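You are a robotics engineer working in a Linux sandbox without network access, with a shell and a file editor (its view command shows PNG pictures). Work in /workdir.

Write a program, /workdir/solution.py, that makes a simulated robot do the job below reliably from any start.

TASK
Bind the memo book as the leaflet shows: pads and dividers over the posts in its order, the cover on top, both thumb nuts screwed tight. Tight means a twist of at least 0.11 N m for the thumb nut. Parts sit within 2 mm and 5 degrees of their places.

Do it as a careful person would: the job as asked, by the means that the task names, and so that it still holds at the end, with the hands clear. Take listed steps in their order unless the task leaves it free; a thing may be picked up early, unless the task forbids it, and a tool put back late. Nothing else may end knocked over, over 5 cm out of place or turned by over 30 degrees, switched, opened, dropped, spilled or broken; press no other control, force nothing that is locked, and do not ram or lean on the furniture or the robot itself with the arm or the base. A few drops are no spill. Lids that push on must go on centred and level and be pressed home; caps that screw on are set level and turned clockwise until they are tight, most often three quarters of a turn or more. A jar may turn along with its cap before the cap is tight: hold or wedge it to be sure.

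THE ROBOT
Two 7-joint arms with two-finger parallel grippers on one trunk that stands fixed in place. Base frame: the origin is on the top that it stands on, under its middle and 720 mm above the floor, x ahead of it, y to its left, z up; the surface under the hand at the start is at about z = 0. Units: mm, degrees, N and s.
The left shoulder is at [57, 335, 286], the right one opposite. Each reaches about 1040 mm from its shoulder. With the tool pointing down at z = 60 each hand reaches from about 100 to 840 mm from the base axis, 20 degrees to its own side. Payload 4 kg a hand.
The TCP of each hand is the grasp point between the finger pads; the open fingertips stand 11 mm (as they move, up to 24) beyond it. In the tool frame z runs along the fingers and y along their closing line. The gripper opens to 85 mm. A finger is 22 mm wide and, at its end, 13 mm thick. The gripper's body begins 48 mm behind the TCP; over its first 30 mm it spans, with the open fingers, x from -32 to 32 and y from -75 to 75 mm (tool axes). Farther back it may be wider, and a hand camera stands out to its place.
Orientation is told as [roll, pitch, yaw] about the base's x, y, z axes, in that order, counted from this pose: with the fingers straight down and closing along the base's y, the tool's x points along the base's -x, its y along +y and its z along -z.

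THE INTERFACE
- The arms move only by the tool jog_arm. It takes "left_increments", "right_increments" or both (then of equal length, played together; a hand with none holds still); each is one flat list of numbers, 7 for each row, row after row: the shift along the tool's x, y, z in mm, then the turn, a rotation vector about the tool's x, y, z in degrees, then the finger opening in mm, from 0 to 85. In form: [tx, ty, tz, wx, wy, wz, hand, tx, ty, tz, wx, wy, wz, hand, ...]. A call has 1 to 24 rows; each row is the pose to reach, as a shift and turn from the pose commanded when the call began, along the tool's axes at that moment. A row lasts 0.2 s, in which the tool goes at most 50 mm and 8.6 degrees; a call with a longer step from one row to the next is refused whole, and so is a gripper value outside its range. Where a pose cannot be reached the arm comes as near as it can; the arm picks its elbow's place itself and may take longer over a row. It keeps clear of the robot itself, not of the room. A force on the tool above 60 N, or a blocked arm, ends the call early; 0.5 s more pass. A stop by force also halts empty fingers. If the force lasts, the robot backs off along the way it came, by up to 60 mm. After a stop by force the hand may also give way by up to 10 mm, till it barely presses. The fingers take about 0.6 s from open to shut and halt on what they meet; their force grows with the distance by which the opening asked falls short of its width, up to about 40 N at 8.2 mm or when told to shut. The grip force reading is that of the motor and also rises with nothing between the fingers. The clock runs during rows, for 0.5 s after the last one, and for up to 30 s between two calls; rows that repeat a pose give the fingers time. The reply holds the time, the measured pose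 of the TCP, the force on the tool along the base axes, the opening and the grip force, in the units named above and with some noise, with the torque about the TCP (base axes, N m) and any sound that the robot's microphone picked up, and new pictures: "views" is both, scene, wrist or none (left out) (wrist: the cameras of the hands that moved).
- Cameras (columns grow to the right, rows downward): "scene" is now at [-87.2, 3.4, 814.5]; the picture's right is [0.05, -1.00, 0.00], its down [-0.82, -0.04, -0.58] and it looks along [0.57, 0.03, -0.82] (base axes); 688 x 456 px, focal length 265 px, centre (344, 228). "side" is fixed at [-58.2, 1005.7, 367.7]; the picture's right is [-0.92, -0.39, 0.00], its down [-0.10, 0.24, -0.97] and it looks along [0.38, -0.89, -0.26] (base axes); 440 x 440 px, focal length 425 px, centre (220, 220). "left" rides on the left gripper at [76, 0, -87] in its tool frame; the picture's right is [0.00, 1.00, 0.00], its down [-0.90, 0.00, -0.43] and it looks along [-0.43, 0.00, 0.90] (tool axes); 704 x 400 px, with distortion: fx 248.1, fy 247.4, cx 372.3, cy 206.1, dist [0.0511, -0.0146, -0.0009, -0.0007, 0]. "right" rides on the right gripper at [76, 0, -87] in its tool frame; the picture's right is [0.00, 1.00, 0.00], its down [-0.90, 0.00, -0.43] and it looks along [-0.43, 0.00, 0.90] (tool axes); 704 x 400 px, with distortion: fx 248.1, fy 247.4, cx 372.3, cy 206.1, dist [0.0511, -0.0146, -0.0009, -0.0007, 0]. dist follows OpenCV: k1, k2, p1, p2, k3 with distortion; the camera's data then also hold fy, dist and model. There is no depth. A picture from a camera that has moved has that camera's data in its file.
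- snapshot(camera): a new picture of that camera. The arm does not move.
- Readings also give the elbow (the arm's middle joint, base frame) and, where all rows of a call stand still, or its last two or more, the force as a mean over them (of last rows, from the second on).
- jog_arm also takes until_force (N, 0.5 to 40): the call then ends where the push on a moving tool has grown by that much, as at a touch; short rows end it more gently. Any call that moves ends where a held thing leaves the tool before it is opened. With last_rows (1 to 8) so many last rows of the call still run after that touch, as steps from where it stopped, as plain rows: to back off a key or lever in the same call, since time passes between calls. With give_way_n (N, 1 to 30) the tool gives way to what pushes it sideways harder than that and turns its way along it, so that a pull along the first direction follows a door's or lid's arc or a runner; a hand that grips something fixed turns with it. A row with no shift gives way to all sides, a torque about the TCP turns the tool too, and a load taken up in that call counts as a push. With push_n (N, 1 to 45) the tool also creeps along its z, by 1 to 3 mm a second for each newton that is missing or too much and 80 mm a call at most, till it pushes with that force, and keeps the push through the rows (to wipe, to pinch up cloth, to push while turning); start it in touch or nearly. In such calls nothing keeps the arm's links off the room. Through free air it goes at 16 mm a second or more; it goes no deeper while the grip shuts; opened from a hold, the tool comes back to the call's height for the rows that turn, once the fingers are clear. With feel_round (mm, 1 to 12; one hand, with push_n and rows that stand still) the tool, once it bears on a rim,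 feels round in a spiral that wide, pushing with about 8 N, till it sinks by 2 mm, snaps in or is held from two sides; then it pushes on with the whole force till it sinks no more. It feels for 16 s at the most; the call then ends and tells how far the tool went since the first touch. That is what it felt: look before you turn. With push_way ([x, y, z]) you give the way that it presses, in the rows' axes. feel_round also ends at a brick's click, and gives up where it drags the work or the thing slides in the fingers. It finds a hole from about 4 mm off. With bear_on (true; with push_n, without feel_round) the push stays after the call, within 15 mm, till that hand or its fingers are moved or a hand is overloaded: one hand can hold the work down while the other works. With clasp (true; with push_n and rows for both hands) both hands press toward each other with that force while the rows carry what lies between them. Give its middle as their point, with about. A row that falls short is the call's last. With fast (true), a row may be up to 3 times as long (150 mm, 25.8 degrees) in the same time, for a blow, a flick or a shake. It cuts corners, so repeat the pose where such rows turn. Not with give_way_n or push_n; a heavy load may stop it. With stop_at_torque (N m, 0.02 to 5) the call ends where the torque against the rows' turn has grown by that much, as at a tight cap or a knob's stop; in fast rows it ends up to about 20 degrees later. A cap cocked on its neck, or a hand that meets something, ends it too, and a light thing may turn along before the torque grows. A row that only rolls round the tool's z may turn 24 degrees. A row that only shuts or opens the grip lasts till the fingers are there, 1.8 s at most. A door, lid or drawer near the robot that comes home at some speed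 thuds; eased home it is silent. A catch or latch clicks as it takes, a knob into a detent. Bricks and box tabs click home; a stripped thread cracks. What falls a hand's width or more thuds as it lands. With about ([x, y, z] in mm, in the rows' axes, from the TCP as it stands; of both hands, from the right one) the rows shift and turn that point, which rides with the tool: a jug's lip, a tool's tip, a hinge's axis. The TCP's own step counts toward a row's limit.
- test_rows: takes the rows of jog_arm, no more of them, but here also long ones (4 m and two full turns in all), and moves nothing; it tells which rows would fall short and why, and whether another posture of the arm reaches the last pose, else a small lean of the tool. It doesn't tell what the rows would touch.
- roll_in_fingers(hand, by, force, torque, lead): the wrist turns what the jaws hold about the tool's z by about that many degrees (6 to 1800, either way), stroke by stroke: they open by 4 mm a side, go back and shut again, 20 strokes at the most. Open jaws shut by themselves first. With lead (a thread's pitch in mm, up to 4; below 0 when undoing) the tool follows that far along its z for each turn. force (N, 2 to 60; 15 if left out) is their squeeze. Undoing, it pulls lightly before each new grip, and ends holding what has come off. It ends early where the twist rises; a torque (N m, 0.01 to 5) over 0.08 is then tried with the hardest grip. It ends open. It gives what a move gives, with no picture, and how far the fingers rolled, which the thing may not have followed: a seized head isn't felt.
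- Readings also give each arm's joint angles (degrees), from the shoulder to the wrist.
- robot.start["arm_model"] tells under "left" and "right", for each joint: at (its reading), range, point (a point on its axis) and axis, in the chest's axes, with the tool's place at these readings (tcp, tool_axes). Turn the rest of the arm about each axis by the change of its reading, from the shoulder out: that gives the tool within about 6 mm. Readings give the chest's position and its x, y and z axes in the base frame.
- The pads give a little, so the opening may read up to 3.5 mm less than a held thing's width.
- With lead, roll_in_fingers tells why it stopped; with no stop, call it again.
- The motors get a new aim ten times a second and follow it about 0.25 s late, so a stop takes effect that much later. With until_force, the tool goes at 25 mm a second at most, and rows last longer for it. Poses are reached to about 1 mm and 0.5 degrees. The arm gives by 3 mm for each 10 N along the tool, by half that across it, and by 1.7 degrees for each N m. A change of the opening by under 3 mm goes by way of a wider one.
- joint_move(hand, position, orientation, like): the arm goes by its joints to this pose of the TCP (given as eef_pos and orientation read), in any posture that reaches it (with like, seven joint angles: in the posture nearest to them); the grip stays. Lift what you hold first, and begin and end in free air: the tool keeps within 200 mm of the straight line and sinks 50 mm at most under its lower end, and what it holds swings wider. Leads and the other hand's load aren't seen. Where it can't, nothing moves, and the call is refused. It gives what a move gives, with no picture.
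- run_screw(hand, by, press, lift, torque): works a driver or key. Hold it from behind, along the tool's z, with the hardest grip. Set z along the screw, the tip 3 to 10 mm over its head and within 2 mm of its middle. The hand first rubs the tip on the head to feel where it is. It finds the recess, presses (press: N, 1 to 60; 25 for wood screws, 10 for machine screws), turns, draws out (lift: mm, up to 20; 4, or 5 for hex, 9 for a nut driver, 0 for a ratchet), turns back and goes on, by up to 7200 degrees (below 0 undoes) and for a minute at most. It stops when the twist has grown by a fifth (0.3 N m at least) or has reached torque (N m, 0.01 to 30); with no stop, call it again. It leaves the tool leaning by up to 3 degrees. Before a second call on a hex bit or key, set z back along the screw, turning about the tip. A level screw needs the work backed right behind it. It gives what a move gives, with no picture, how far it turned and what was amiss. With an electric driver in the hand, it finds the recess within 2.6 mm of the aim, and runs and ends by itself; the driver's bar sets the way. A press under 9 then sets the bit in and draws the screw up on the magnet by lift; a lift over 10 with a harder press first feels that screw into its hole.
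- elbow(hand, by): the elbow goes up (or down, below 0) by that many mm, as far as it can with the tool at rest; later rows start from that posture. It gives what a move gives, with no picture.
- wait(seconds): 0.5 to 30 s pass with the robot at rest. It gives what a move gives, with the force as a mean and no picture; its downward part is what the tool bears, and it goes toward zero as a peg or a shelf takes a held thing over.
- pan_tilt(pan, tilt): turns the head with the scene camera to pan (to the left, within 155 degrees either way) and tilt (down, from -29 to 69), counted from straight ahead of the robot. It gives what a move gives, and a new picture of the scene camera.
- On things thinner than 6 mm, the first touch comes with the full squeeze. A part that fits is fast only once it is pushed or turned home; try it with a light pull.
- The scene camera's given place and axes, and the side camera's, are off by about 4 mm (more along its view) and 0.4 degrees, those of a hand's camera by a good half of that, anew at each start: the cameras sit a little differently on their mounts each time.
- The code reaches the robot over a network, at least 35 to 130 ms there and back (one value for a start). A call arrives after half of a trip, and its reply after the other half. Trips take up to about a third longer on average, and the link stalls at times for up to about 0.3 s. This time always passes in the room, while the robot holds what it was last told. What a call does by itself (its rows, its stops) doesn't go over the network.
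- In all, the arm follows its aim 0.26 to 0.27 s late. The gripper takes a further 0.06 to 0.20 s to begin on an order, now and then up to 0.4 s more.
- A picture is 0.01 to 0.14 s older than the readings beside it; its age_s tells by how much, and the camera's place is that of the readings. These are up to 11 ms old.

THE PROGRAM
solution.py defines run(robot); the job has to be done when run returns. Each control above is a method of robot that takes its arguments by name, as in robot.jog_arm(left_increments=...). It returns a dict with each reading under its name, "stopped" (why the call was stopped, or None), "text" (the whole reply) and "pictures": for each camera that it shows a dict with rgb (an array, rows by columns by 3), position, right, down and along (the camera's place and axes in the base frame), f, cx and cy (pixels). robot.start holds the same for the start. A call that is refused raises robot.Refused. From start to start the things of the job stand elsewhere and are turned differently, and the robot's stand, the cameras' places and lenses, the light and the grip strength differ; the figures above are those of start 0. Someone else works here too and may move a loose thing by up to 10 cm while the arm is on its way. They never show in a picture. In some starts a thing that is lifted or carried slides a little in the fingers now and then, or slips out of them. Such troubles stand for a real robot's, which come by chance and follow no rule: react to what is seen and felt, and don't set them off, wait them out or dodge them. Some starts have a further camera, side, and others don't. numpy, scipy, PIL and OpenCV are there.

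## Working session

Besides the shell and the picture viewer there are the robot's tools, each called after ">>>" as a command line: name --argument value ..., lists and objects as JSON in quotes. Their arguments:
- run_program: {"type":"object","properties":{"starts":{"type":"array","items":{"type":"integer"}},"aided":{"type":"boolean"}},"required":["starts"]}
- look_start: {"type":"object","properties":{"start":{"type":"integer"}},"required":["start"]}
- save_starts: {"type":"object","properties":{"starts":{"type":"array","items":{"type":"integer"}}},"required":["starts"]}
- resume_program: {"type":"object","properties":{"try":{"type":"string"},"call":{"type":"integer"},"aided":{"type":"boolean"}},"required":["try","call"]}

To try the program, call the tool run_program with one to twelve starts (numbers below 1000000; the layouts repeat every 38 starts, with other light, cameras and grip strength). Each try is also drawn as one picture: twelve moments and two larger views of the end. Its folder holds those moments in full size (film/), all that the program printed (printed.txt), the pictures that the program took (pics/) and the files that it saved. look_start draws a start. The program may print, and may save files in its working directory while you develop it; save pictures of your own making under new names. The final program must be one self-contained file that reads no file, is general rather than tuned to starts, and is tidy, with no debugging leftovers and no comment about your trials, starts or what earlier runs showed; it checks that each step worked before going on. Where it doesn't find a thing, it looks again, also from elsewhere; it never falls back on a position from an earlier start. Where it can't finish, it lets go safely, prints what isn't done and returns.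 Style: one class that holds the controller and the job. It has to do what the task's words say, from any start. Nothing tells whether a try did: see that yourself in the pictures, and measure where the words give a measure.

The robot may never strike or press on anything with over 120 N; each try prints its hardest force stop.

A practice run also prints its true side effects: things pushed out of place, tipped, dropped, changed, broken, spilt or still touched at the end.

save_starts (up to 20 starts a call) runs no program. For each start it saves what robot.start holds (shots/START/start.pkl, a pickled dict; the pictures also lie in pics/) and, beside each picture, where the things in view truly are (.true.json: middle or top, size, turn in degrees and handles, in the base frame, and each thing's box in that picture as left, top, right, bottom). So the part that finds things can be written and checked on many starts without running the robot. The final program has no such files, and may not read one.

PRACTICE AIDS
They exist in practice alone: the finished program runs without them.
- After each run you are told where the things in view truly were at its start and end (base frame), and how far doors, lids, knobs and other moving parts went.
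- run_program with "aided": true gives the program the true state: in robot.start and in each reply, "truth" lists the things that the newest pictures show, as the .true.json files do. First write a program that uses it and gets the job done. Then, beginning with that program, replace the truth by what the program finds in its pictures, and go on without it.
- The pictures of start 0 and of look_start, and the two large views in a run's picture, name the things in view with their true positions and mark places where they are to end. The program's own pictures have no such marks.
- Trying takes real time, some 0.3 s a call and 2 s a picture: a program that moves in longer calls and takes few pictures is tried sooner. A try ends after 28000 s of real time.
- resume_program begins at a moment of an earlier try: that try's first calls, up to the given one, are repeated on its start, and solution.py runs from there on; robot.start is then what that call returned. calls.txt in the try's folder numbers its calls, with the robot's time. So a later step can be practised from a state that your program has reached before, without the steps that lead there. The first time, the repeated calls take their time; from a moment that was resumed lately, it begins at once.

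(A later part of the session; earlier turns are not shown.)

```bash
cd /workdir; cat dev/parts/m_motion.py
```

```text
class MemoBinder:
    """Holds the controller, what is known of the bench, and the job."""

    def __init__(self, robot):
        self.robot = robot
        self.state = robot.start
        self.arms = {hand: self.read_arm_model(hand) for hand in HANDS}
        self.mounts = {hand: inverse(self.pose(hand)) @ self.stated_camera(self.state["pictures"][hand]) for hand in HANDS}
        self.opening = dict.fromkeys(HANDS, 85.0)
        self.active = None
        self.book = self.bench = self.leaflet = None
        self.parking = {hand: self.parking_place(hand) for hand in HANDS}
        self.sheets, self.nuts, self.boards, self.close_views = {}, [], [], []
        self.held, self.last_places, self.misses = None, {}, []
        self.bound, self.started, self.tight = [], [], []

    # ---------------------------------------------------------------------------------------------------- readings

    def pose(self, hand):
        rotation = Rotation.from_euler("xyz", self.state[f"{hand}_orientation"], degrees=True).as_matrix()
        return frame(self.state[f"{hand}_eef_pos"], rotation @ TOOL_DOWN)

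    def joints(self, hand):
        return np.array(self.state[f"{hand}_joint angles"], float)

    def width(self, hand):
        return self.state[f"{hand}_gripper_width"]

    def force(self, hand):
        return np.array(self.state[f"{hand}_ft_force"], float)

    def read_arm_model(self, hand):
        told = self.state["arm_model"][hand]
        points = np.array(told["point"], float)
        chest = frame(self.state["chest position"], np.array(self.state["chest axes"], float).T)
        tool = frame(told["tcp"], Rotation.from_matrix(np.array(told["tool_axes"], float).T).as_matrix())
        return SimpleNamespace(points=points, axes=unit(np.array(told["axis"], float)), at=np.array(told["at"], float),
                               limits=np.array(told["range"], float), chest=chest, tool=tool, postures={},
                               shoulder=apply(chest, [*points[0, :2], points[1, 2]]),
                               upper_arm=np.linalg.norm(points[3] - points[1]),
                               forearm=np.linalg.norm(points[5] - points[3]),
                               hand_length=np.linalg.norm(tool[:3, 3] - points[5]))

    @staticmethod
    def stated_camera(picture):
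        axes = np.array([picture["right"], picture["down"], picture["along"]], float).T
        return frame(picture["position"], Rotation.from_matrix(axes).as_matrix())

    def view(self, camera):
        """The newest picture of a camera, with its place and lens."""
        if camera not in self.state["pictures"]:
            self.call("snapshot", camera=camera)
        picture = self.state["pictures"][camera]
        lens = np.array([[picture["f"], 0, picture["cx"]], [0, picture.get("fy", picture["f"]), picture["cy"]], [0, 0, 1]])
        view = SimpleNamespace(rgb=np.ascontiguousarray(picture["rgb"], np.uint8), lens=lens, camera=camera,
                               dist=np.array(picture.get("dist", np.zeros(5)), float),
                               tool=self.stated_camera(picture), mount=STILL, opening=None)
        if camera in HANDS:
            view.tool, view.mount, view.opening = self.pose(camera), self.mounts[camera], self.width(camera)
        return prepare(view)

    # ------------------------------------------------------------------------------------------------------ moving

    def call(self, control, **arguments):
        """Uses a control and keeps its readings; a refusal counts as a stop."""
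        try:
            reply = getattr(self.robot, control)(**arguments)
        except self.robot.Refused as refusal:
            return {"stopped": "refused", "text": str(refusal)}
        self.state = reply if "left_eef_pos" in reply else {**self.state, "pictures": reply["pictures"]}
        return reply

    def rows(self, hand, poses):
        """Rows for a hand's poses; their rotation vectors run on past half a turn."""
        back, rows, last = inverse(self.pose(hand)), [], np.zeros(3)
        for step in (back @ pose for pose in poses):
            vector = turn_vector(step[:3, :3])
            last = min((vector, vector - 360 * unit(vector)), key=lambda option: np.linalg.norm(option - last))
            rows += [*step[:3, 3], *last, self.opening[hand]]
        return {f"{hand}_increments": [float(value) for value in rows]}

    def jog(self, hand, poses, opening=None, hold=0, look=False, **options):
        """Moves a hand through poses and tells whether it got to the last one."""
        if opening is not None:
            self.opening[hand] = float(np.clip(opening, 0, 85))
        poses = list(poses) + [poses[-1]] * hold
        for first in range(0, len(poses), 20):
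            part = line(self.pose(hand), poses[first], 49, 8.5) + poses[first + 1:first + 20]
            pictures = {"views": "wrist"} if look and first + 20 >= len(poses) else {}
            reply = self.call("jog_arm", **self.rows(hand, part), **pictures, **options)
            distance, angle = pose_gap(self.pose(hand), part[-1])
            if reply["stopped"] or distance > 8 or angle > 4:
                return False
        return True

    def move(self, hand, target, step=45.0, **options):
        return self.jog(hand, line(self.pose(hand), target, step), **options)

    def align(self, hand, target, **options):
        """Goes to a pose nearby and trims away what the arm falls short by."""
        for _ in range(3):
            if not self.move(hand, target, 20, hold=1, **options):
                return False
            distance, angle = pose_gap(self.pose(hand), target)
            if distance < 0.35 and angle < 0.25:
                break
        return True

    def creep(self, hand, target, force, slow=8.0):
        """Goes to a pose, slowly over the last part, and tells whether it got there without a touch."""
        start = self.pose(hand)
        way = target[:3, 3] - start[:3, 3]
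        near = shifted(target, -unit(way) * slow)
        poses = line(start, near, 4.5) + line(near, target, 1.3) if np.linalg.norm(way) > slow + 2 else line(start, target, 1.3)
        return self.jog(hand, poses, until_force=force)

    def set_opening(self, hand, opening):
        return self.jog(hand, [self.pose(hand)], opening=opening, hold=1)

    def raise_elbow(self, hand):
        """Brings an elbow that has swung aside back up."""
        upright = upright_posture(self.arms[hand], self.pose(hand))
        if upright is None or joint_room(self.arms[hand], upright) < 3:
            return
        elbows = [arm_state(self.arms[hand], joints)[1][3] for joints in (self.joints(hand), upright)]
        if np.linalg.norm(elbows[1] - elbows[0]) > 70 and abs(upright[6] - self.joints(hand)[6]) < 150:
            self.call("elbow", hand=hand, by=float(max(elbows[1][2] - elbows[0][2], 5) + 5))

    # ------------------------------------------------------------------------------------------- planning the ways

    def cards(self):
        """Boxes for the leaflet and the card beside it, with the room behind them."""
        leaflet, span = (self.bench @ frame((150, 0, 0)), 510) if self.leaflet is None else (self.leaflet, 420)
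        return [box(leaflet @ CARD_LEAN @ frame((100, 0, 148)), (204, span, 302)),
                box(self.bench @ frame((198, 610, 0)) @ CARD_LEAN @ frame((100, 0, 160)), (204, 226, 324))]

    def sill(self):
        return box(self.bench @ frame((500, 0, 195)), (200, 3000, 36))

    def tall_things(self):
        """Boxes for what even the arm's links can meet: the camera's mast, the walls, the window sill and the cards."""
        mast = box(frame((-45, 0, 450), turn([0, -8, 0])), (44, 44, 720))
        if self.bench is None:
            return [mast]
        return [mast, box(self.bench @ frame((550, 0, 400)), (200, 3000, 1600)), box(self.bench @ frame((0, -720, 400)), (3000, 200, 1600)),
                self.sill(), *self.cards()]

    def room(self):
        """Boxes for all that a hand keeps clear of on its ways."""
        beads = [] if self.bench is None else [box(self.bench @ frame((10, 570, 15)), (154, 104, 30))]
        return [*self.tall_things(), *beads, box(frame((0, 0, 25)), (86, 86, 50)), box(frame((0, 0, 85)), (144, 60, 60)),
                *[box(frame((*arm.shoulder[:2], 160)), (90, 90, 320)) for arm in self.arms.values()]]

    def way_up(self, low, opening, direction=None):
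        """A near and a high pose by which a hand comes to a low one or leaves it, and the least gap to the room on that way.

        The way runs along the fingers or in the given direction where it can, and else away from the window sill and the cards.
        """
        slants = unit(grid((0, -0.35), (0, 0.3, -0.3), [1])) @ self.bench[:3, :3].T
        ways = []
        for direction in (-low[:3, 2] if direction is None else direction, *slants[np.abs(slants @ low[:3, 1]) < 0.4]):
            near, high = shifted(low, 32 * direction), shifted(low, 74 * direction)
            while clearance([shifted(high, UP * z) for z in (0, 30, 60)], OPEN_HAND, [self.sill()]) < 15:
                high = shifted(high, -15 * self.bench[:3, 0])
            gap = clearance(line(low, near, 11) + line(near, high, 15), hand_spheres(opening), self.room())
            ways.append(SimpleNamespace(near=near, high=high, gap=gap))
            if gap > 10:
                break
        return max(ways, key=lambda way: way.gap)

    def rehearse(self, hand, poses, body):
        """Whether a way keeps the joints off their limits, and the hand and the links off the room and the other arm."""
        arm, joints, room = self.arms[hand], self.joints(hand), self.room()
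        if clearance(poses, body, room) < min(9.0, clearance([poses[0], poses[-1]], body, room) - 1):
            return False
        least, straightest, spheres = min(2.5, joint_room(arm, joints) - 0.3), min(14, joints[3] - 2), []
        for pose in poses:
            joints = follow(arm, joints, pose)
            if joint_room(arm, joints) < least or joints[3] < straightest:
                return False
            spheres.append(arm_spheres(arm, joints))
        other = arm_spheres(self.arms[OTHER[hand]], self.joints(OTHER[hand]))
        at_first, at_worst = (min(clearance([STILL], np.vstack([each[:LINK_SPHERES] for each in part]), self.tall_things()),
                                  sphere_gap(np.vstack(part), other) - 5) for part in (spheres[:1], spheres))
        return at_worst > min(5.0, at_first - 1)

    def crossing(self, hand, start, goal, spin, via):
        """A way between two poses that turns the tool by spin and bends round the arm's own shoulder."""
        arm = self.arms[hand]
        (yaw, lean), goal_lean = yaw_and_lean(start), yaw_and_lean(goal)[1]
        corners = np.array([start[:3, 3], *via, goal[:3, 3]])
        along = np.r_[0, np.cumsum(np.linalg.norm(np.diff(corners, axis=0), axis=1) + 1e-6)]
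        count = int(np.ceil(max(along[-1] / 44, np.hypot(spin, np.linalg.norm(goal_lean - lean)) / 7.8, 1)))
        nearest = min(230, *[np.linalg.norm((corner - arm.shoulder)[:2]) - 1 for corner in corners[[0, -1]]])
        poses = [start]
        for u in np.arange(1, count) / count:
            place = [np.interp(u * along[-1], along, corners[:, axis]) for axis in range(3)]
            pose = frame(place, turn(lean + (goal_lean - lean) * u) @ turn(UP * (yaw + spin * u)) @ TOOL_DOWN)
            outward = unit((pose[:3, 3] - arm.shoulder) * [1, 1, 0] + [1e-3, 0, 0])
            while wrist_reach(arm, pose) < 262 or np.linalg.norm((pose[:3, 3] - arm.shoulder)[:2]) < nearest:
                pose = shifted(pose, outward * 4)
            poses += line(poses[-1], pose, 48, 8.4)
        return poses[1:] + line(poses[-1], goal, 48, 8.4)

    def ways(self, hand, goal, height, body):
        """Yields rehearsed ways that rise to a height, cross and come down."""
        arm, start = self.arms[hand], self.pose(hand)
        short = wrap(yaw_and_lean(goal)[0] - yaw_and_lean(start)[0])
        sweep = heading(goal[:3, 3] - arm.shoulder) - heading(start[:3, 3] - arm.shoulder)
        spins = [spin for spin in (short, short - 360 * np.sign(short))
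                 if abs(self.joints(hand)[6] + arm.axes[6, 2] * (spin - sweep) * 0.75) < 185]
        for rise, detour in itertools.product((0, 70, 160), (False, True)):
            first, last = (shifted(pose, UP * max(0, height + rise - pose[2, 3])) for pose in (start, goal))
            via = [(270, *pose[1:3, 3]) for pose in (first, last)] if detour else []
            for spin in spins:
                poses = (line(start, first) if first[2, 3] > start[2, 3] else []) \
                    + self.crossing(hand, first, last, spin, via) + (line(last, goal) if last[2, 3] > goal[2, 3] else [])
                if self.rehearse(hand, [start] + poses, body):
                    yield poses

    def robot_agrees(self, hand, poses):
        """Asks the robot whether it can follow a way; it knows its own body best."""
        picked = [poses[i] for i in np.unique(np.linspace(0, len(poses) - 1, 24).round().astype(int))]
        try:
            return "would fall short" not in self.robot.test_rows(**self.rows(hand, picked))["text"]
        except self.robot.Refused:
            return False

    def travel(self, hand, goal, height=105.0, load=np.zeros((0, 4)), opening=None, look=False):
        """Goes to a pose through free air."""
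        body = np.vstack([hand_spheres(max(self.width(hand), opening or 0)), load])
        for poses in itertools.islice(self.ways(hand, goal, height, body), 5):
            if self.robot_agrees(hand, poses):
                return self.jog(hand, poses, opening=opening, hold=int(look), look=look)
        return False

    def strain(self, hand, pose, opening=85.0, by_feel=False):
        """How near an arm comes to its limits and to the room at a pose, with its elbow up; infinite where it is too near."""
        arm = self.arms[hand]
        gap = clearance([pose], hand_spheres(opening), self.room()) + 6 * by_feel if within_reach(arm, pose) else 0.0
        joints = rough_posture(arm, pose) if gap > 6 else None
        if joints is None:
            return np.inf
        spheres = arm_spheres(arm, joints)
        gap = min(gap, clearance([STILL], spheres[:LINK_SPHERES], self.tall_things()),
                  sphere_gap(spheres, self.parking[OTHER[hand]].spheres) / 4)
        shares = np.array([ramp(gap, 14, 6), ramp(joint_room(arm, joints), 10, 3), ramp(abs(joints[6]), 155, 167), ramp(joints[3], 55, 24)])
        return 3 * shares.max() if shares.max() < 1 else np.inf

    def reachable(self, hand, pose, opening=85.0):
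        return self.strain(hand, pose, opening) < np.inf

    def parking_place(self, hand):
        """Where a hand waits, on its own side and out of the other one's way."""
        arm = self.arms[hand]
        y = SIDE[hand] * (300.0 if self.bench is None else max(300.0, SIDE[hand] * self.bench[1, 3] + 380))
        place = np.array([arm.shoulder[0] + np.sqrt(max(130 ** 2, 320 ** 2 - (y - arm.shoulder[1]) ** 2)), y, 260.0])
        yaw = float(wrap(heading(place - arm.shoulder) + 180))
        joints = upright_posture(arm, tool_pose(place, yaw))
        return SimpleNamespace(place=place, yaw=yaw, joints=joints, spheres=arm_spheres(arm, joints))

    def park(self, hand):
        """Takes a hand to its parking place and tells whether it is there."""
        parking = self.parking[hand]
        if np.linalg.norm(self.pose(hand)[:3, 3] - parking.place) < 30:
            return True
        self.raise_elbow(hand)
        swing = wrap(yaw_and_lean(self.pose(hand))[0] - heading(self.pose(hand)[:3, 3] - self.arms[hand].shoulder) - 180)
        if any(self.travel(hand, tool_pose(parking.place, parking.yaw + option), 130) for option in (np.clip(swing, -120, 120), 0)):
            return True
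        self.move(hand, shifted(self.pose(hand), UP * max(0.0, 180 - self.pose(hand)[2, 3])), 20)
        self.call("joint_move", hand=hand, position=parking.place.tolist(), orientation=[0.0, 0.0, parking.yaw], like=parking.joints.tolist())
        return np.linalg.norm(self.pose(hand)[:3, 3] - parking.place) < 30

    def take_turn(self, hand):
        """Lets a hand work, once the other one is out of its way."""
        if not (self.park(OTHER[hand]) or self.park(hand) and self.park(OTHER[hand])):
            raise RuntimeError(f"the {OTHER[hand]} arm could not be moved out of the way")
        self.raise_elbow(hand)
        self.active = hand

    def hands_by_reach(self, place):
        """Both hands, first the one that works more easily at a place."""
        def effort(hand):
            return abs(np.linalg.norm((place - self.arms[hand].shoulder)[:2]) - 400) - 80 * (hand == self.active)
        return sorted(HANDS, key=effort)

    def viewpoints(self, hand, target, distance, shifts, yaw):
        """Yields sets of tool poses from which the hand's camera sees a point, those nearest to a yaw first."""
        ranked = sorted((abs(wrap(turned)) / 2.5 + extra + more, yaw + turned, pitch, far) for turned in range(0, 360, 30)
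                        for pitch, extra in ((0, 0), (15, 20), (-18, 25), (30, 80)) for far, more in ((1, 0), (1.3, 35), (1.7, 110)))
        for _, yaw, pitch, far in ranked:
            aim = self.mounts[hand][:3, 3] + distance * far * (turn([0, -19, 0]) @ UP)
            poses = [tool_pose(target, yaw, pitch) @ frame(-aim + [0, shift * far, 0]) for shift in shifts]
            if all(pose[2, 3] > 85 and self.reachable(hand, pose) for pose in poses):
                yield sorted(poses, key=lambda pose: pose_gap(pose, self.pose(hand))[0])

    def look_at(self, hand, target, distance=200.0, shifts=(55.0, -55.0), yaw=None):
        """Pictures of a point from places side by side; none where the hand cannot get there."""
        yaw = yaw_and_lean(self.pose(hand))[0] if yaw is None else yaw
        for poses in itertools.islice(self.viewpoints(hand, np.array(target, float), distance, shifts, yaw), 6):
            self.take_turn(hand)
            views = []
            for pose in poses:
                if not self.travel(hand, pose, opening=85, look=True):
                    break
                views.append(self.view(hand))
            if len(views) == len(poses):
                return views
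        return []

    def look_with_either(self, target, *details, first=None):
        hands = sorted(self.hands_by_reach(np.array(target, float)), key=lambda hand: hand != first)
        return next(filter(None, (self.look_at(hand, target, *details) for hand in hands)), [])
```

```bash
cd /workdir; cat dev/parts/n_world.py
```

```text
    # ---------------------------------------------------------------------------------------- what is on the bench

    def stack_top(self):
        return BOOK_FACE + sum(SHEET_SIZE[name][2] for name in self.bound)

    def on_post(self, post, bottom):
        """The pose of a nut on a post, with its underside at a height."""
        return self.book @ frame((*HOLES[post], bottom - BOOK_FACE + NUT_HEIGHT / 2))

    def on_posts(self, name, bottom):
        """The pose of a sheet on the posts, with its underside at a height."""
        return self.book @ frame((0, 0, bottom - BOOK_FACE + SHEET_SIZE[name][2] / 2))

    def book_boxes(self):
        """Boxes for the back cover with what is bound on it, its tabs and its nuts."""
        top = self.stack_top()
        tabs = [box(self.book @ frame((65.5, TAB_PLACE[name], top / 2 - BOOK_FACE)), (13, 18, top)) for name in self.bound if name in DIVIDERS]
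        return [box(self.book @ frame((0, 0, top / 2 - BOOK_FACE)), (120, 58, top)), *tabs,
                *(box(self.on_post(post, top), (22, 22, 26)) for post in self.started)]

    def loose_things(self):
        return [*self.sheets.values(), *self.nuts]

    def solids(self, but=(), book=True):
        """Boxes for all that lies on the table."""
        posts = [box(self.book @ frame((*hole, POST_TOP / 2 - BOOK_FACE)), (5, 5, POST_TOP)) for hole in HOLES]
        things = [thing for thing in self.boards + self.loose_things() if not any(thing is other for other in but)]
        return jig_boxes(self.book) + (posts + self.book_boxes() if book else []) + [solid for thing in things for solid in boxes_of(thing)]

    def off_the_bench(self, points):
        x, y, _ = np.moveaxis(apply(inverse(self.bench), points), -1, 0)
        return (x < -350) | (x > 440) | (y < -620) | (y > 515)

    def over_book(self, points, length=128, width=66):
        return (np.abs(apply(inverse(self.book), points)[..., :2]) < [length / 2, width / 2]).all(-1)

    def take_in(self, views, place, radius):
        """Updates what is known of the loose things and the boards round a place."""
        at_book = radius < 300 and self.over_book(place, 150, 110)
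        centre = np.r_[place[:2], max(place[2], self.stack_top() + 4) if at_book else 15.0]
        names, cover = [name for name in SHEET_SIZE if name not in self.bound], self.cards() + self.book_boxes()

        def skip(points):
            return self.off_the_bench(points) | (self.over_book(points) & (not at_book))

        known = list(self.sheets.values())
        sightings = find_sheets(views, names, known, centre, radius, cover, skip)
        self.sheets = name_sheets(merge_sightings(known, sightings, views, centre, radius, cover), names)
        cover += [sheet_box(sheet) for sheet in self.sheets.values()]
        self.track_boards(views, centre, radius, cover)
        self.track_nuts(views, centre, radius, cover, skip)

    def track_boards(self, views, centre, radius, cover):
        for name, size, yaw, count in (("rest", REST_SIZE, 0, 2), ("nut board", NUT_BOARD_SIZE, 90, 1)):
            known = [board for board in self.boards if board.name == name]
            for board in known:
                if box_distance(centre, box(board.pose, size)) < radius:
                    score, pose = fit_slab(views_of(views, board.pose[:3, 3], 4) or views, size, board.pose, cover)
                    board.pose = pose if score > 0.5 else board.pose
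            if len(known) < count and radius > 300:
                around = (centre, radius) if name == "rest" else (apply(self.bench, [110, 0, 0]), 130)
                found = [pose for score, pose in find_slabs(views, size, yaw, *around, count, cover) if score > 0.35]
                self.boards += [SimpleNamespace(name=name, pose=pose) for pose in found
                                if all(pose_gap(pose, board.pose)[0] > 120 for board in known)]

    def track_nuts(self, views, centre, radius, cover, skip):
        def levels(foot):
            return {0.0, float(height_at(height_map(self.solids(but=self.nuts), foot, 2), foot))}

        found = find_nuts(views, centre, radius, cover, skip, levels)
        for nut in self.nuts:
            place = nut.pose[:3, 3]
            if np.abs(place - centre)[:2].max() < radius - 20 and len(seen_values(views, place[None], lambda view: view.light, cover)):
                nut.score *= 0.6
        kept = [nut for nut in self.nuts if nut.score > 0.35 and all(pose_gap(nut.pose, new.pose)[0] > 18 for new in found)]
        self.nuts = sorted(kept + found, key=lambda nut: -nut.score)[:len(HOLES) - len(self.started)]

    # ---------------------------------------------------------------------------------------------- looking round

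    def place_book(self, pose):
        """The jig is fixed to the bench, so the book's place tells where the bench and the room round it are."""
        self.book, self.bench = pose, frame(pose[:3, 3] * [1, 1, 0])
        self.parking = {hand: self.parking_place(hand) for hand in HANDS}

    def find_the_book(self):
        for pan in (0, -40, 40, None):
            book = find_book([self.view(camera) for camera in ("scene", *HANDS)])
            if book.score > 0.45:
                return self.place_book(book.pose)
            if pan is not None:
                for hand in HANDS:
                    self.park(hand)
                self.call("pan_tilt", pan=pan, tilt=58)
        raise RuntimeError("the back cover with the posts was not found")

    def calibrate(self, hand, leeway):
        """Measures the book and the camera's place on a hand together; tells whether that worked."""
        now = yaw_and_lean(self.pose(hand))[0]
        for yaws in ((90, -90), (180, 0), (135, -45)):
            views = [view for yaw in sorted(yaws, key=lambda yaw: abs(wrap(yaw - now)))
                     for view in self.look_at(hand, self.book[:3, 3] + UP * 10, 185, (65, -65), yaw)]
            if not views:
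                return False
            fit = calibrate_on_book(views, self.book, leeway)
            if fit.score > 0.6:
                self.place_book(fit.book)
                self.mounts[hand] = fit.mount
                return True
        return False

    def read_leaflet(self):
        """Finds the leaflet and returns the pages in its order."""
        middle, evidence = apply(self.bench, [275, 0, 115]), 0
        for distance, yaw, aside in ((330, 0, 0), (400, 0, 60), (380, 30, -60), (380, -30, 0)):
            for view in self.look_with_either(middle + [0, aside, 0], distance, (0,), yaw):
                leaflet = find_leaflet(view, self.bench)
                if leaflet.score > 0.45:
                    self.leaflet, evidence = leaflet.pose, evidence + read_steps(view, leaflet.pose)
                    if order_of(evidence):
                        return order_of(evidence)
        raise RuntimeError("the leaflet could not be read")

    def survey_views(self, hand):
        """Pictures from high up of a hand's half of the bench."""
        side = SIDE[hand]
        spots = (((150, 300), 0), ((-40, 30), 180 - 90 * side), ((-110, 300), 180))
        return [view for (x, y), yaw in spots for view in self.look_at(hand, apply(self.bench, [x, y * side, 0]), 360, (0,), yaw)]

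    def all_found(self):
        return len(self.sheets) + len(self.bound) == len(SHEET_SIZE) and len(self.nuts) + len(self.started) == len(HOLES)

    def sweep(self, found):
        """Looks over the bench closely, part by part, till something is found."""
        spots = [(x, y * side) for side in (SIDE[self.active], -SIDE[self.active])
                 for x, y in ((-150, 70), (40, 110), (290, 330), (60, 360), (-170, 340))]
        for spot in spots:
            if found():
                return
            place = apply(self.bench, [*spot, 0])
            views = self.look_with_either(place, 290, (70, -70))
            if views:
                self.take_in(views, place, 220)

    def search(self, name):
        """Looks for a thing round the place where it last was, then all over the bench."""
        place = self.last_places.get(name)
        for turned in () if place is None else (0, 90):
            views = self.look_with_either(place * [1, 1, 0], 290, (70, -70), yaw_and_lean(self.pose(self.active))[0] + turned)
            for centre in (place * [1, 1, 0], self.book[:3, 3]) if views else ():
                if self.wanted(name) is None and np.linalg.norm((centre - place)[:2]) < 250:
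                    self.take_in(views, centre, 220)
            if self.wanted(name) is not None:
                return
        self.sweep(lambda: self.wanted(name) is not None)

    def wanted(self, name):
        if name == "nut":
            return max(self.nuts, key=lambda nut: (nut.pose[2, 2] > 0.7, nut.views is self.close_views, nut.score), default=None)
        return self.sheets.get(name)

    def inspect(self, thing, grasp, turned):
        """Takes a close look at a thing and at what lies round it, with the hand that is to take it."""
        place = thing.pose[:3, 3]
        yaw = (heading(thing.pose[:3, 0]) if grasp is None else yaw_and_lean(grasp.tool)[0]) + turned
        self.close_views = self.look_with_either(place, 200, (55, -55), yaw, first=grasp and grasp.hand)
        if self.close_views:
            self.take_in(self.close_views, place, 160)

    def measure_posts(self, view):
        """Follows the back cover, which has a little play in its jig."""
        posts = post_outline(self.stack_top() - BOOK_FACE)
        posts = posts[[not any(np.linalg.norm(point[:2] - HOLES[post]) < 9 for post in self.started) for point in posts]]
        pose = fit_outline([view], posts, self.book, (1, 1, 0, 0, 0, 0.5), (4, 2.5, 2.5))
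        if support([view], posts, pose).rim > 0.55 and pose_gap(pose, self.book)[0] < 2.5:
            self.book = self.book @ step_pose(0.7 * step_between(self.book, pose))
```

```bash
cd /workdir; cat dev/parts/o_pick.py
```

```text
    # ------------------------------------------------------------------------------------- choosing the next grasp

    def seat_for(self, name, grip, width, ground):
        """The lowest height to which the fingers can take a sheet on the posts."""
        seat = self.stack_top() + max(0.4, overhang(name, grip, width) + 0.7)
        tool = self.on_posts(name, seat) @ inverse(grip)
        return seat + max(0.0, -finger_room(ground, tool[None], (width, width + 10), 1)[0])

    def screwing_pose(self, hand, post, height):
        """The upright tool over a post, with the wrist in the middle of its range."""
        place = apply(self.book, [*HOLES[post], height - BOOK_FACE])
        return tool_pose(place, heading(place - self.arms[hand].shoulder) + 180)

    def free_post(self):
        return next(post for post in range(len(HOLES)) if post not in self.started)

    def strain_at_book(self, hand, name, grip, width, ground, slack=0.0):
        """The strain with which a hand brings a thing to its place in the book as it holds it; infinite where it cannot."""
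        if name == "nut":
            upright = abs(level_pitch(grip)) < 3 + 2 * slack
            return self.strain(hand, self.screwing_pose(hand, self.free_post(), 75), 40) if upright else np.inf
        low, high = (self.on_posts(name, bottom) @ inverse(grip) for bottom in (self.stack_top(), POST_TOP + 20))
        if not within_reach(self.arms[hand], low) or abs(inverse(grip)[0, 3]) > 40 + 4 * slack or tilt_of(low[:3, 2]) > 24 + 2 * slack \
                or self.seat_for(name, grip, width, ground) > min(POST_TOP - 5.5, self.stack_top() + 9) + slack:
            return np.inf
        return max(self.strain(hand, low, width + 10), self.strain(hand, high, width))

    def ground_at_book(self, but=()):
        return height_map(self.solids(but, book=False), self.book[:3, 3])

    def strain_of_descent(self, hand, tool, opening, solids):
        """The strain with which a hand comes down to a pose among the things on the table; infinite where it cannot."""
        strain = self.strain(hand, tool, opening, by_feel=True)
        if strain == np.inf or not within_reach(self.arms[hand], shifted(tool, UP * 110)) or clearance([tool], HAND_BODY, [TABLE, *solids]) < 5:
            return np.inf
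        way = self.way_up(tool, opening)
        return max(strain, 3 * ramp(way.gap, 8, 0), self.strain(hand, way.high)) if way.gap > 0 else np.inf

    def grasps(self, thing, for_book, without=None, hands=HANDS):
        """For each hand and each way round, the best grasp that it can reach; the cheapest first."""
        solids, at_book = self.solids((thing, without)), self.ground_at_book((thing, without))
        plans = (nut_grasps if thing.name == "nut" else sheet_grasps)(thing, height_map(solids, thing.pose[:3, 3]))
        for plan in plans:
            plan.cost += 2.5 * sum(same_grasp(plan.tool, miss) for miss in self.misses)
        plans.sort(key=lambda plan: plan.cost)
        options = []
        for hand, flip in itertools.product(hands, (STILL, HALF_TURN)):
            best, yaw = None, yaw_and_lean(self.pose(hand))[0]
            for plan in itertools.islice((plan for plan in plans if within_reach(self.arms[hand], plan.tool)), 400):
                if best and plan.cost >= best.cost:
                    break
                grasp = SimpleNamespace(**{**vars(plan), "hand": hand, "tool": plan.tool @ flip, "grip": flip @ plan.grip})
                grasp.cost += abs(wrap(yaw_and_lean(grasp.tool)[0] - yaw)) / 400 + abs(level_pitch(grasp.grip) - setting_pitch(grasp.grip)) / 5
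                limit = best.cost if best else np.inf
                grasp.cost += self.strain_of_descent(hand, grasp.tool, grasp.opening, solids) if grasp.cost < limit else 0
                if for_book and grasp.cost < limit:
                    grasp.cost += min(3.5, self.strain_at_book(hand, thing.name, grasp.grip, grasp.width, at_book))
                best = grasp if grasp.cost < limit else best
            if best:
                best.cost += 0.4 * self.hands_by_reach(thing.pose[:3, 3]).index(hand)
                options.append(best)
        return sorted(options, key=lambda grasp: grasp.cost)

    def best_push(self, sheet, for_book):
        """The shove after which a sheet is easiest to take, if a hand can give it."""
        solids, best, options = self.solids([sheet]), SimpleNamespace(cost=np.inf), []
        for push in sheet_pushes(sheet, height_map(solids + self.room(), sheet.pose[:3, 3], 170)):
            option = SimpleNamespace(cost=np.inf)
            for (extra, tool), hand, flip in itertools.product(push.tools, HANDS, (STILL, HALF_TURN)):
                cost = push.cost + extra + 2.5 * sum(same_grasp(tool, miss) for miss in self.misses) + 0.3 * (hand != self.active)
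                if cost < option.cost:
                    cost += max(self.strain_of_descent(hand, pose @ flip, 0, solids) for pose in (tool, shifted(tool, push.shift)))
                if cost < option.cost:
                    option = SimpleNamespace(hand=hand, tool=tool @ flip, shift=push.shift, result=push.result, cost=cost)
            options.append(option)
        for option in sorted(options, key=lambda option: option.cost):
            if option.cost + 1 >= best.cost:
                break
            then = self.grasps(SimpleNamespace(name=sheet.name, pose=option.result), for_book, without=sheet)
            option.cost += then[0].cost if then else np.inf
            best = min(best, option, key=lambda each: each.cost)
        return best

    def hinders_binding(self, thing):
        points = apply(thing.pose, face_points(thing.name, 0)) if thing.name != "nut" else corners_of(thing)
        return (self.over_book(points, 146, 62) | self.over_book(points, 50, 90)).any()

    def next_move(self, wanted):
        """What to do next: take the wanted thing, put another aside for its sake, or shove it to where it can be taken."""
        thing = next((other for other in self.loose_things() if self.hinders_binding(other)), wanted)
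        for _ in range(4):
            above = [other for other in self.loose_things() if other is not thing and thing.name != "nut" and lies_on(other, thing)]
            thing = max(above, key=lambda other: other.pose[2, 3], default=thing)
        move = SimpleNamespace(thing=thing, for_book=thing is wanted, grasps=self.grasps(thing, thing is wanted), push=None)
        cost = move.grasps[0].cost if move.grasps else 30.0
        for other in self.loose_things() if cost > 5.5 else ():
            if other is not thing and gap_between(other, thing) < 24 and (other.name == "nut" or not any(
                    lies_on(upper, other) for upper in self.loose_things() if upper is not other)):
                aside, then = self.grasps(other, False), self.grasps(thing, thing is wanted, without=other)
                if aside and then and max(aside[0].cost, then[0].cost) + 2 < cost:
                    move, cost = SimpleNamespace(thing=other, for_book=False, grasps=aside, push=None), max(aside[0].cost, then[0].cost)
        if cost > 6.5 and thing.name != "nut" and thing.views is self.close_views:
            push = self.best_push(thing, thing is wanted)
            if push.cost + 1 < cost:
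                return SimpleNamespace(thing=thing, for_book=False, grasps=[], push=push)
        return move

    def prepare_move(self, name):
        """The next move toward binding a thing, once what it takes has been seen from close by."""
        self.close_views, inspected = [], []
        for _ in range(12):
            if self.wanted(name) is None:
                self.search(name)
            if self.wanted(name) is None:
                raise RuntimeError(f"the {title(name)} was not found")
            self.last_places[name] = self.wanted(name).pose[:3, 3]
            move = self.next_move(self.wanted(name))
            again = inspected.count(move.thing.name)
            if move.thing.views is self.close_views and (move.thing.score > 0.7 and (move.grasps or move.push) or again > 1):
                return move
            self.inspect(move.thing, move.grasps[0] if move.grasps else None, 90 * again)
            inspected.append(move.thing.name)
        raise RuntimeError(f"the {title(name)} could not be seen clearly")

    # ---------------------------------------------------------------------------------- taking up and putting down

    def still_there(self, thing, view):
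        """Checks in a last picture that a thing lies where it did, and refines its pose."""
        cover = self.cards() + self.book_boxes()
        if thing.name == "nut":
            fresh = fit_nut([view], thing.pose, cover)
            refined = right_way_round([view, *thing.views], fit_nut([view, *thing.views], fresh.pose, cover, (2.5,)).pose, cover)
        else:
            fresh = fit_sheet([view], thing.name, [thing.pose], cover, (4, 4, 3, 3, 3, 3), (9, 5, 2.5, 2.5))
            refined = fit_outline([view, *thing.views], SHEET_OUTLINES[thing.name], fresh.pose, (3, 3, 4, 4, 4, 3), (4, 2.5),
                                  material_of(thing.name), cover)
        if fresh.score < 0.6 * thing.score or np.linalg.norm((fresh.pose - thing.pose)[:2, 3]) > 4:
            return False
        thing.pose = refined
        return True

    def reach_down(self, hand, tool, opening, short=1.5):
        """Lowers the fingers to a pose beside a thing and tells whether they got there without meeting anything."""
        if not self.align(hand, self.way_up(tool, opening).near, opening=opening, until_force=6):
            return False
        if self.creep(hand, tool, 3.5, 10):
            self.move(hand, tool, hold=1)
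        return (inverse(tool) @ self.pose(hand))[2, 3] > -short

    def withdraw(self, hand):
        """Takes empty fingers back up from among the things."""
        way = self.way_up(self.pose(hand), self.opening[hand])
        self.jog(hand, line(self.pose(hand), way.near, 15) + line(way.near, way.high, 15))

    def shove(self, sheet, push):
        self.take_turn(push.hand)
        self.misses.append(push.tool)
        if self.travel(push.hand, self.way_up(push.tool, 0).high, opening=85, look=True) and self.still_there(sheet, self.view(push.hand)):
            if self.reach_down(push.hand, push.tool, 0, short=4):
                self.creep(push.hand, shifted(self.pose(push.hand), push.shift), 6, 0)
                self.move(push.hand, shifted(self.pose(push.hand), -3 * unit(push.shift)))
                sheet.pose = push.result
            self.withdraw(push.hand)

    def pick(self, move):
        """Takes a thing up and tells whether it is in the hand then."""
        thing = move.thing
        for grasp in move.grasps:
            self.take_turn(grasp.hand)
            if self.travel(grasp.hand, self.way_up(grasp.tool, grasp.opening).high, opening=85, look=True):
                break
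        else:
            self.misses += [grasp.tool for grasp in move.grasps]
            return False
        hand = grasp.hand
        if not self.still_there(thing, self.view(hand)):
            return False
        grasp = next(iter(self.grasps(thing, move.for_book, hands=[hand])), None)
        if grasp is None or not self.travel(hand, self.way_up(grasp.tool, grasp.opening).high, height=0):
            return False
        if self.reach_down(hand, grasp.tool, grasp.opening) and self.set_opening(hand, grasp.width - 9) \
                and -4 < self.width(hand) - width_of(thing.name) < 5:
            grip = inverse(self.pose(hand)) @ grasp.tool @ grasp.grip
            self.held = SimpleNamespace(hand=hand, name=thing.name, thing=thing, width=self.width(hand), grip=shifted(grip, [0, -grip[1, 3], 0]))
            self.sheets.pop(thing.name, None)
            self.nuts = [nut for nut in self.nuts if nut is not thing]
            way = self.way_up(self.pose(hand), self.width(hand), UP)
            if self.creep(hand, way.near, 15, 0):
                self.move(hand, way.high, 15, hold=1, look=True)
            if self.still_held():
                return True
        else:
            self.set_opening(hand, grasp.opening)
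            self.withdraw(hand)
        self.misses.append(grasp.tool)
        return False

    def held_pose(self):
        return self.pose(self.held.hand) @ self.held.grip

    def held_bottom(self):
        """The height of the middle of the held thing's underside."""
        return self.held_pose()[2, 3] - (NUT_HEIGHT if self.held.name == "nut" else SHEET_SIZE[self.held.name][2]) / 2

    def still_held(self):
        """Feels whether the thing is still in the fingers, and looks how it sits there now."""
        held, view = self.held, self.view(self.held.hand)
        self.last_places[held.name] = self.held_pose()[:3, 3]
        if self.width(held.hand) < held.width - 4.5:
            self.held = None
            return False
        fit = fit_held(view, held.name, self.held_pose())
        if fit.score > 0.5:
            held.grip = inverse(view.tool) @ fit.pose
        return True

    def carry(self, goal):
        """Takes the held thing to a tool pose, just over the posts' height; tells whether it got there."""
        held = self.held
        load = np.array([(*apply(held.grip, [x, 0, 0]), 30) for x in ((0,) if held.name == "nut" else (-40, 0, 45))])
        self.raise_elbow(held.hand)
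        arrived = self.travel(held.hand, goal, POST_TOP + 8 + hanging_depth(held, self.pose(held.hand)), load, look=True)
        return self.still_held() and arrived

    def let_go(self):
        held, self.held = self.held, None
        self.set_opening(held.hand, held.width + 11)
        self.move(held.hand, self.pose(held.hand) @ frame((0, 0, -25)), 8)

    def plain_grips(self, name):
        """The hands and grips by which a thing that lies on the bare table can be bound, with their costs."""
        height = NUT_HEIGHT if name == "nut" else SHEET_SIZE[name][2]
        thing, at_book = SimpleNamespace(name=name, pose=frame(UP * height / 2), standing=True), self.ground_at_book()
        plans = [plan for plan in (nut_grasps if name == "nut" else sheet_grasps)(thing, height_map([], np.zeros(3)))
                 if plan.opening > plan.width + 12 and plan.cost < 2.4 and abs(plan.tool[0, 3]) < 10 and abs(plan.tool[2, 1]) < 0.01]
        plans = {(round(level_pitch(plan.grip)), round(heading(plan.tool[:3, 0]) / 90)): plan for plan in sorted(plans, key=lambda plan: -plan.cost)}
        grips = [(plan.cost + self.strain_at_book(hand, name, flip @ plan.grip, plan.width, at_book), hand, plan.tool @ flip)
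                 for plan, hand, flip in itertools.product(plans.values(), HANDS, (STILL, HALF_TURN))]
        return sorted((grip for grip in grips if grip[0] < np.inf), key=lambda grip: grip[0])

    def free_places(self):
        """Yields tool poses that set the held thing on a bare part of the table, first those from which it is easily bound."""
        held, here, grips = self.held, self.pose(self.held.hand), self.plain_grips(self.held.name)
        ground = height_map(self.solids() + self.room(), self.bench[:3, 3], 540, 5.0)
        needed = grid(*(np.arange(-half, half + 1, 10) for half in ((40, 40) if held.name == "nut" else (70, 50))), [0])
        spots = apply(self.bench, grid(np.arange(-260, 200, 20), np.arange(-460, 461, 20), [0]))
        spots, yaw, options = spots[spots[:, 0] > 130], yaw_and_lean(here)[0], []
        for turned in range(-180, 180, 30):
            free = height_at(ground, spots[:, None] + needed @ turn(UP * (yaw + turned)).T, 10).max(1) == 0
            options += [(np.linalg.norm(spot - here[:3, 3]) + 0.5 * np.linalg.norm(spot - self.bench[:3, 3]) + abs(turned), turned, tuple(spot))
                        for spot in spots[free]]
        options.sort()
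        for allowed in (grips[0][0] + 0.8, grips[0][0] + 2.5, None) if grips else (None,):
            for _, turned, spot in options[:60] + options[60::7]:
                tool = tool_pose((0, 0, 0), yaw + turned, setting_pitch(held.grip))
                tool = shifted(tool, spot - (tool @ held.grip)[:3, 3] * [1, 1, 0] + UP * hanging_depth(held, tool))
                lying = frame(spot, turn(UP * heading((tool @ held.grip)[:3, 0])))
                if max(self.strain(held.hand, tool, held.width + 11), self.strain(held.hand, shifted(tool, UP * 60), held.width)) < 2.5 and (
                        allowed is None or any(cost + self.strain(hand, lying @ grip) < allowed for cost, hand, grip in grips if cost < allowed)):
                    yield tool

    def set_down(self):
        """Lays the held thing on the table; where no free place can be reached, on what is under it."""
        held = self.held
        for tool in itertools.islice(self.free_places(), 0, 30, 5):
            if self.carry(shifted(tool, UP * 60)) or self.held is None:
                break
        if self.held is None:
            return
        here = self.pose(held.hand)
        self.creep(held.hand, shifted(here, -UP * (here[2, 3] - hanging_depth(held, here) + 3)), 3, 11)
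        place, along = self.held_pose()[:3, 3] * [1, 1, 0], heading(self.held_pose()[:3, 0])
        self.let_go()
        self.last_places[held.name] = place
        thing = SimpleNamespace(**{**vars(held.thing), "views": None, "standing": True})
        if held.name == "nut":
            thing.pose = frame(place + UP * NUT_HEIGHT / 2)
            self.nuts.append(thing)
        else:
            thing.pose = frame(place + UP * SHEET_SIZE[held.name][2] / 2, turn(UP * along))
            thing.fits = {material_of(held.name): SimpleNamespace(name=held.name, pose=thing.pose, score=thing.score)}
            self.sheets[held.name] = thing
```

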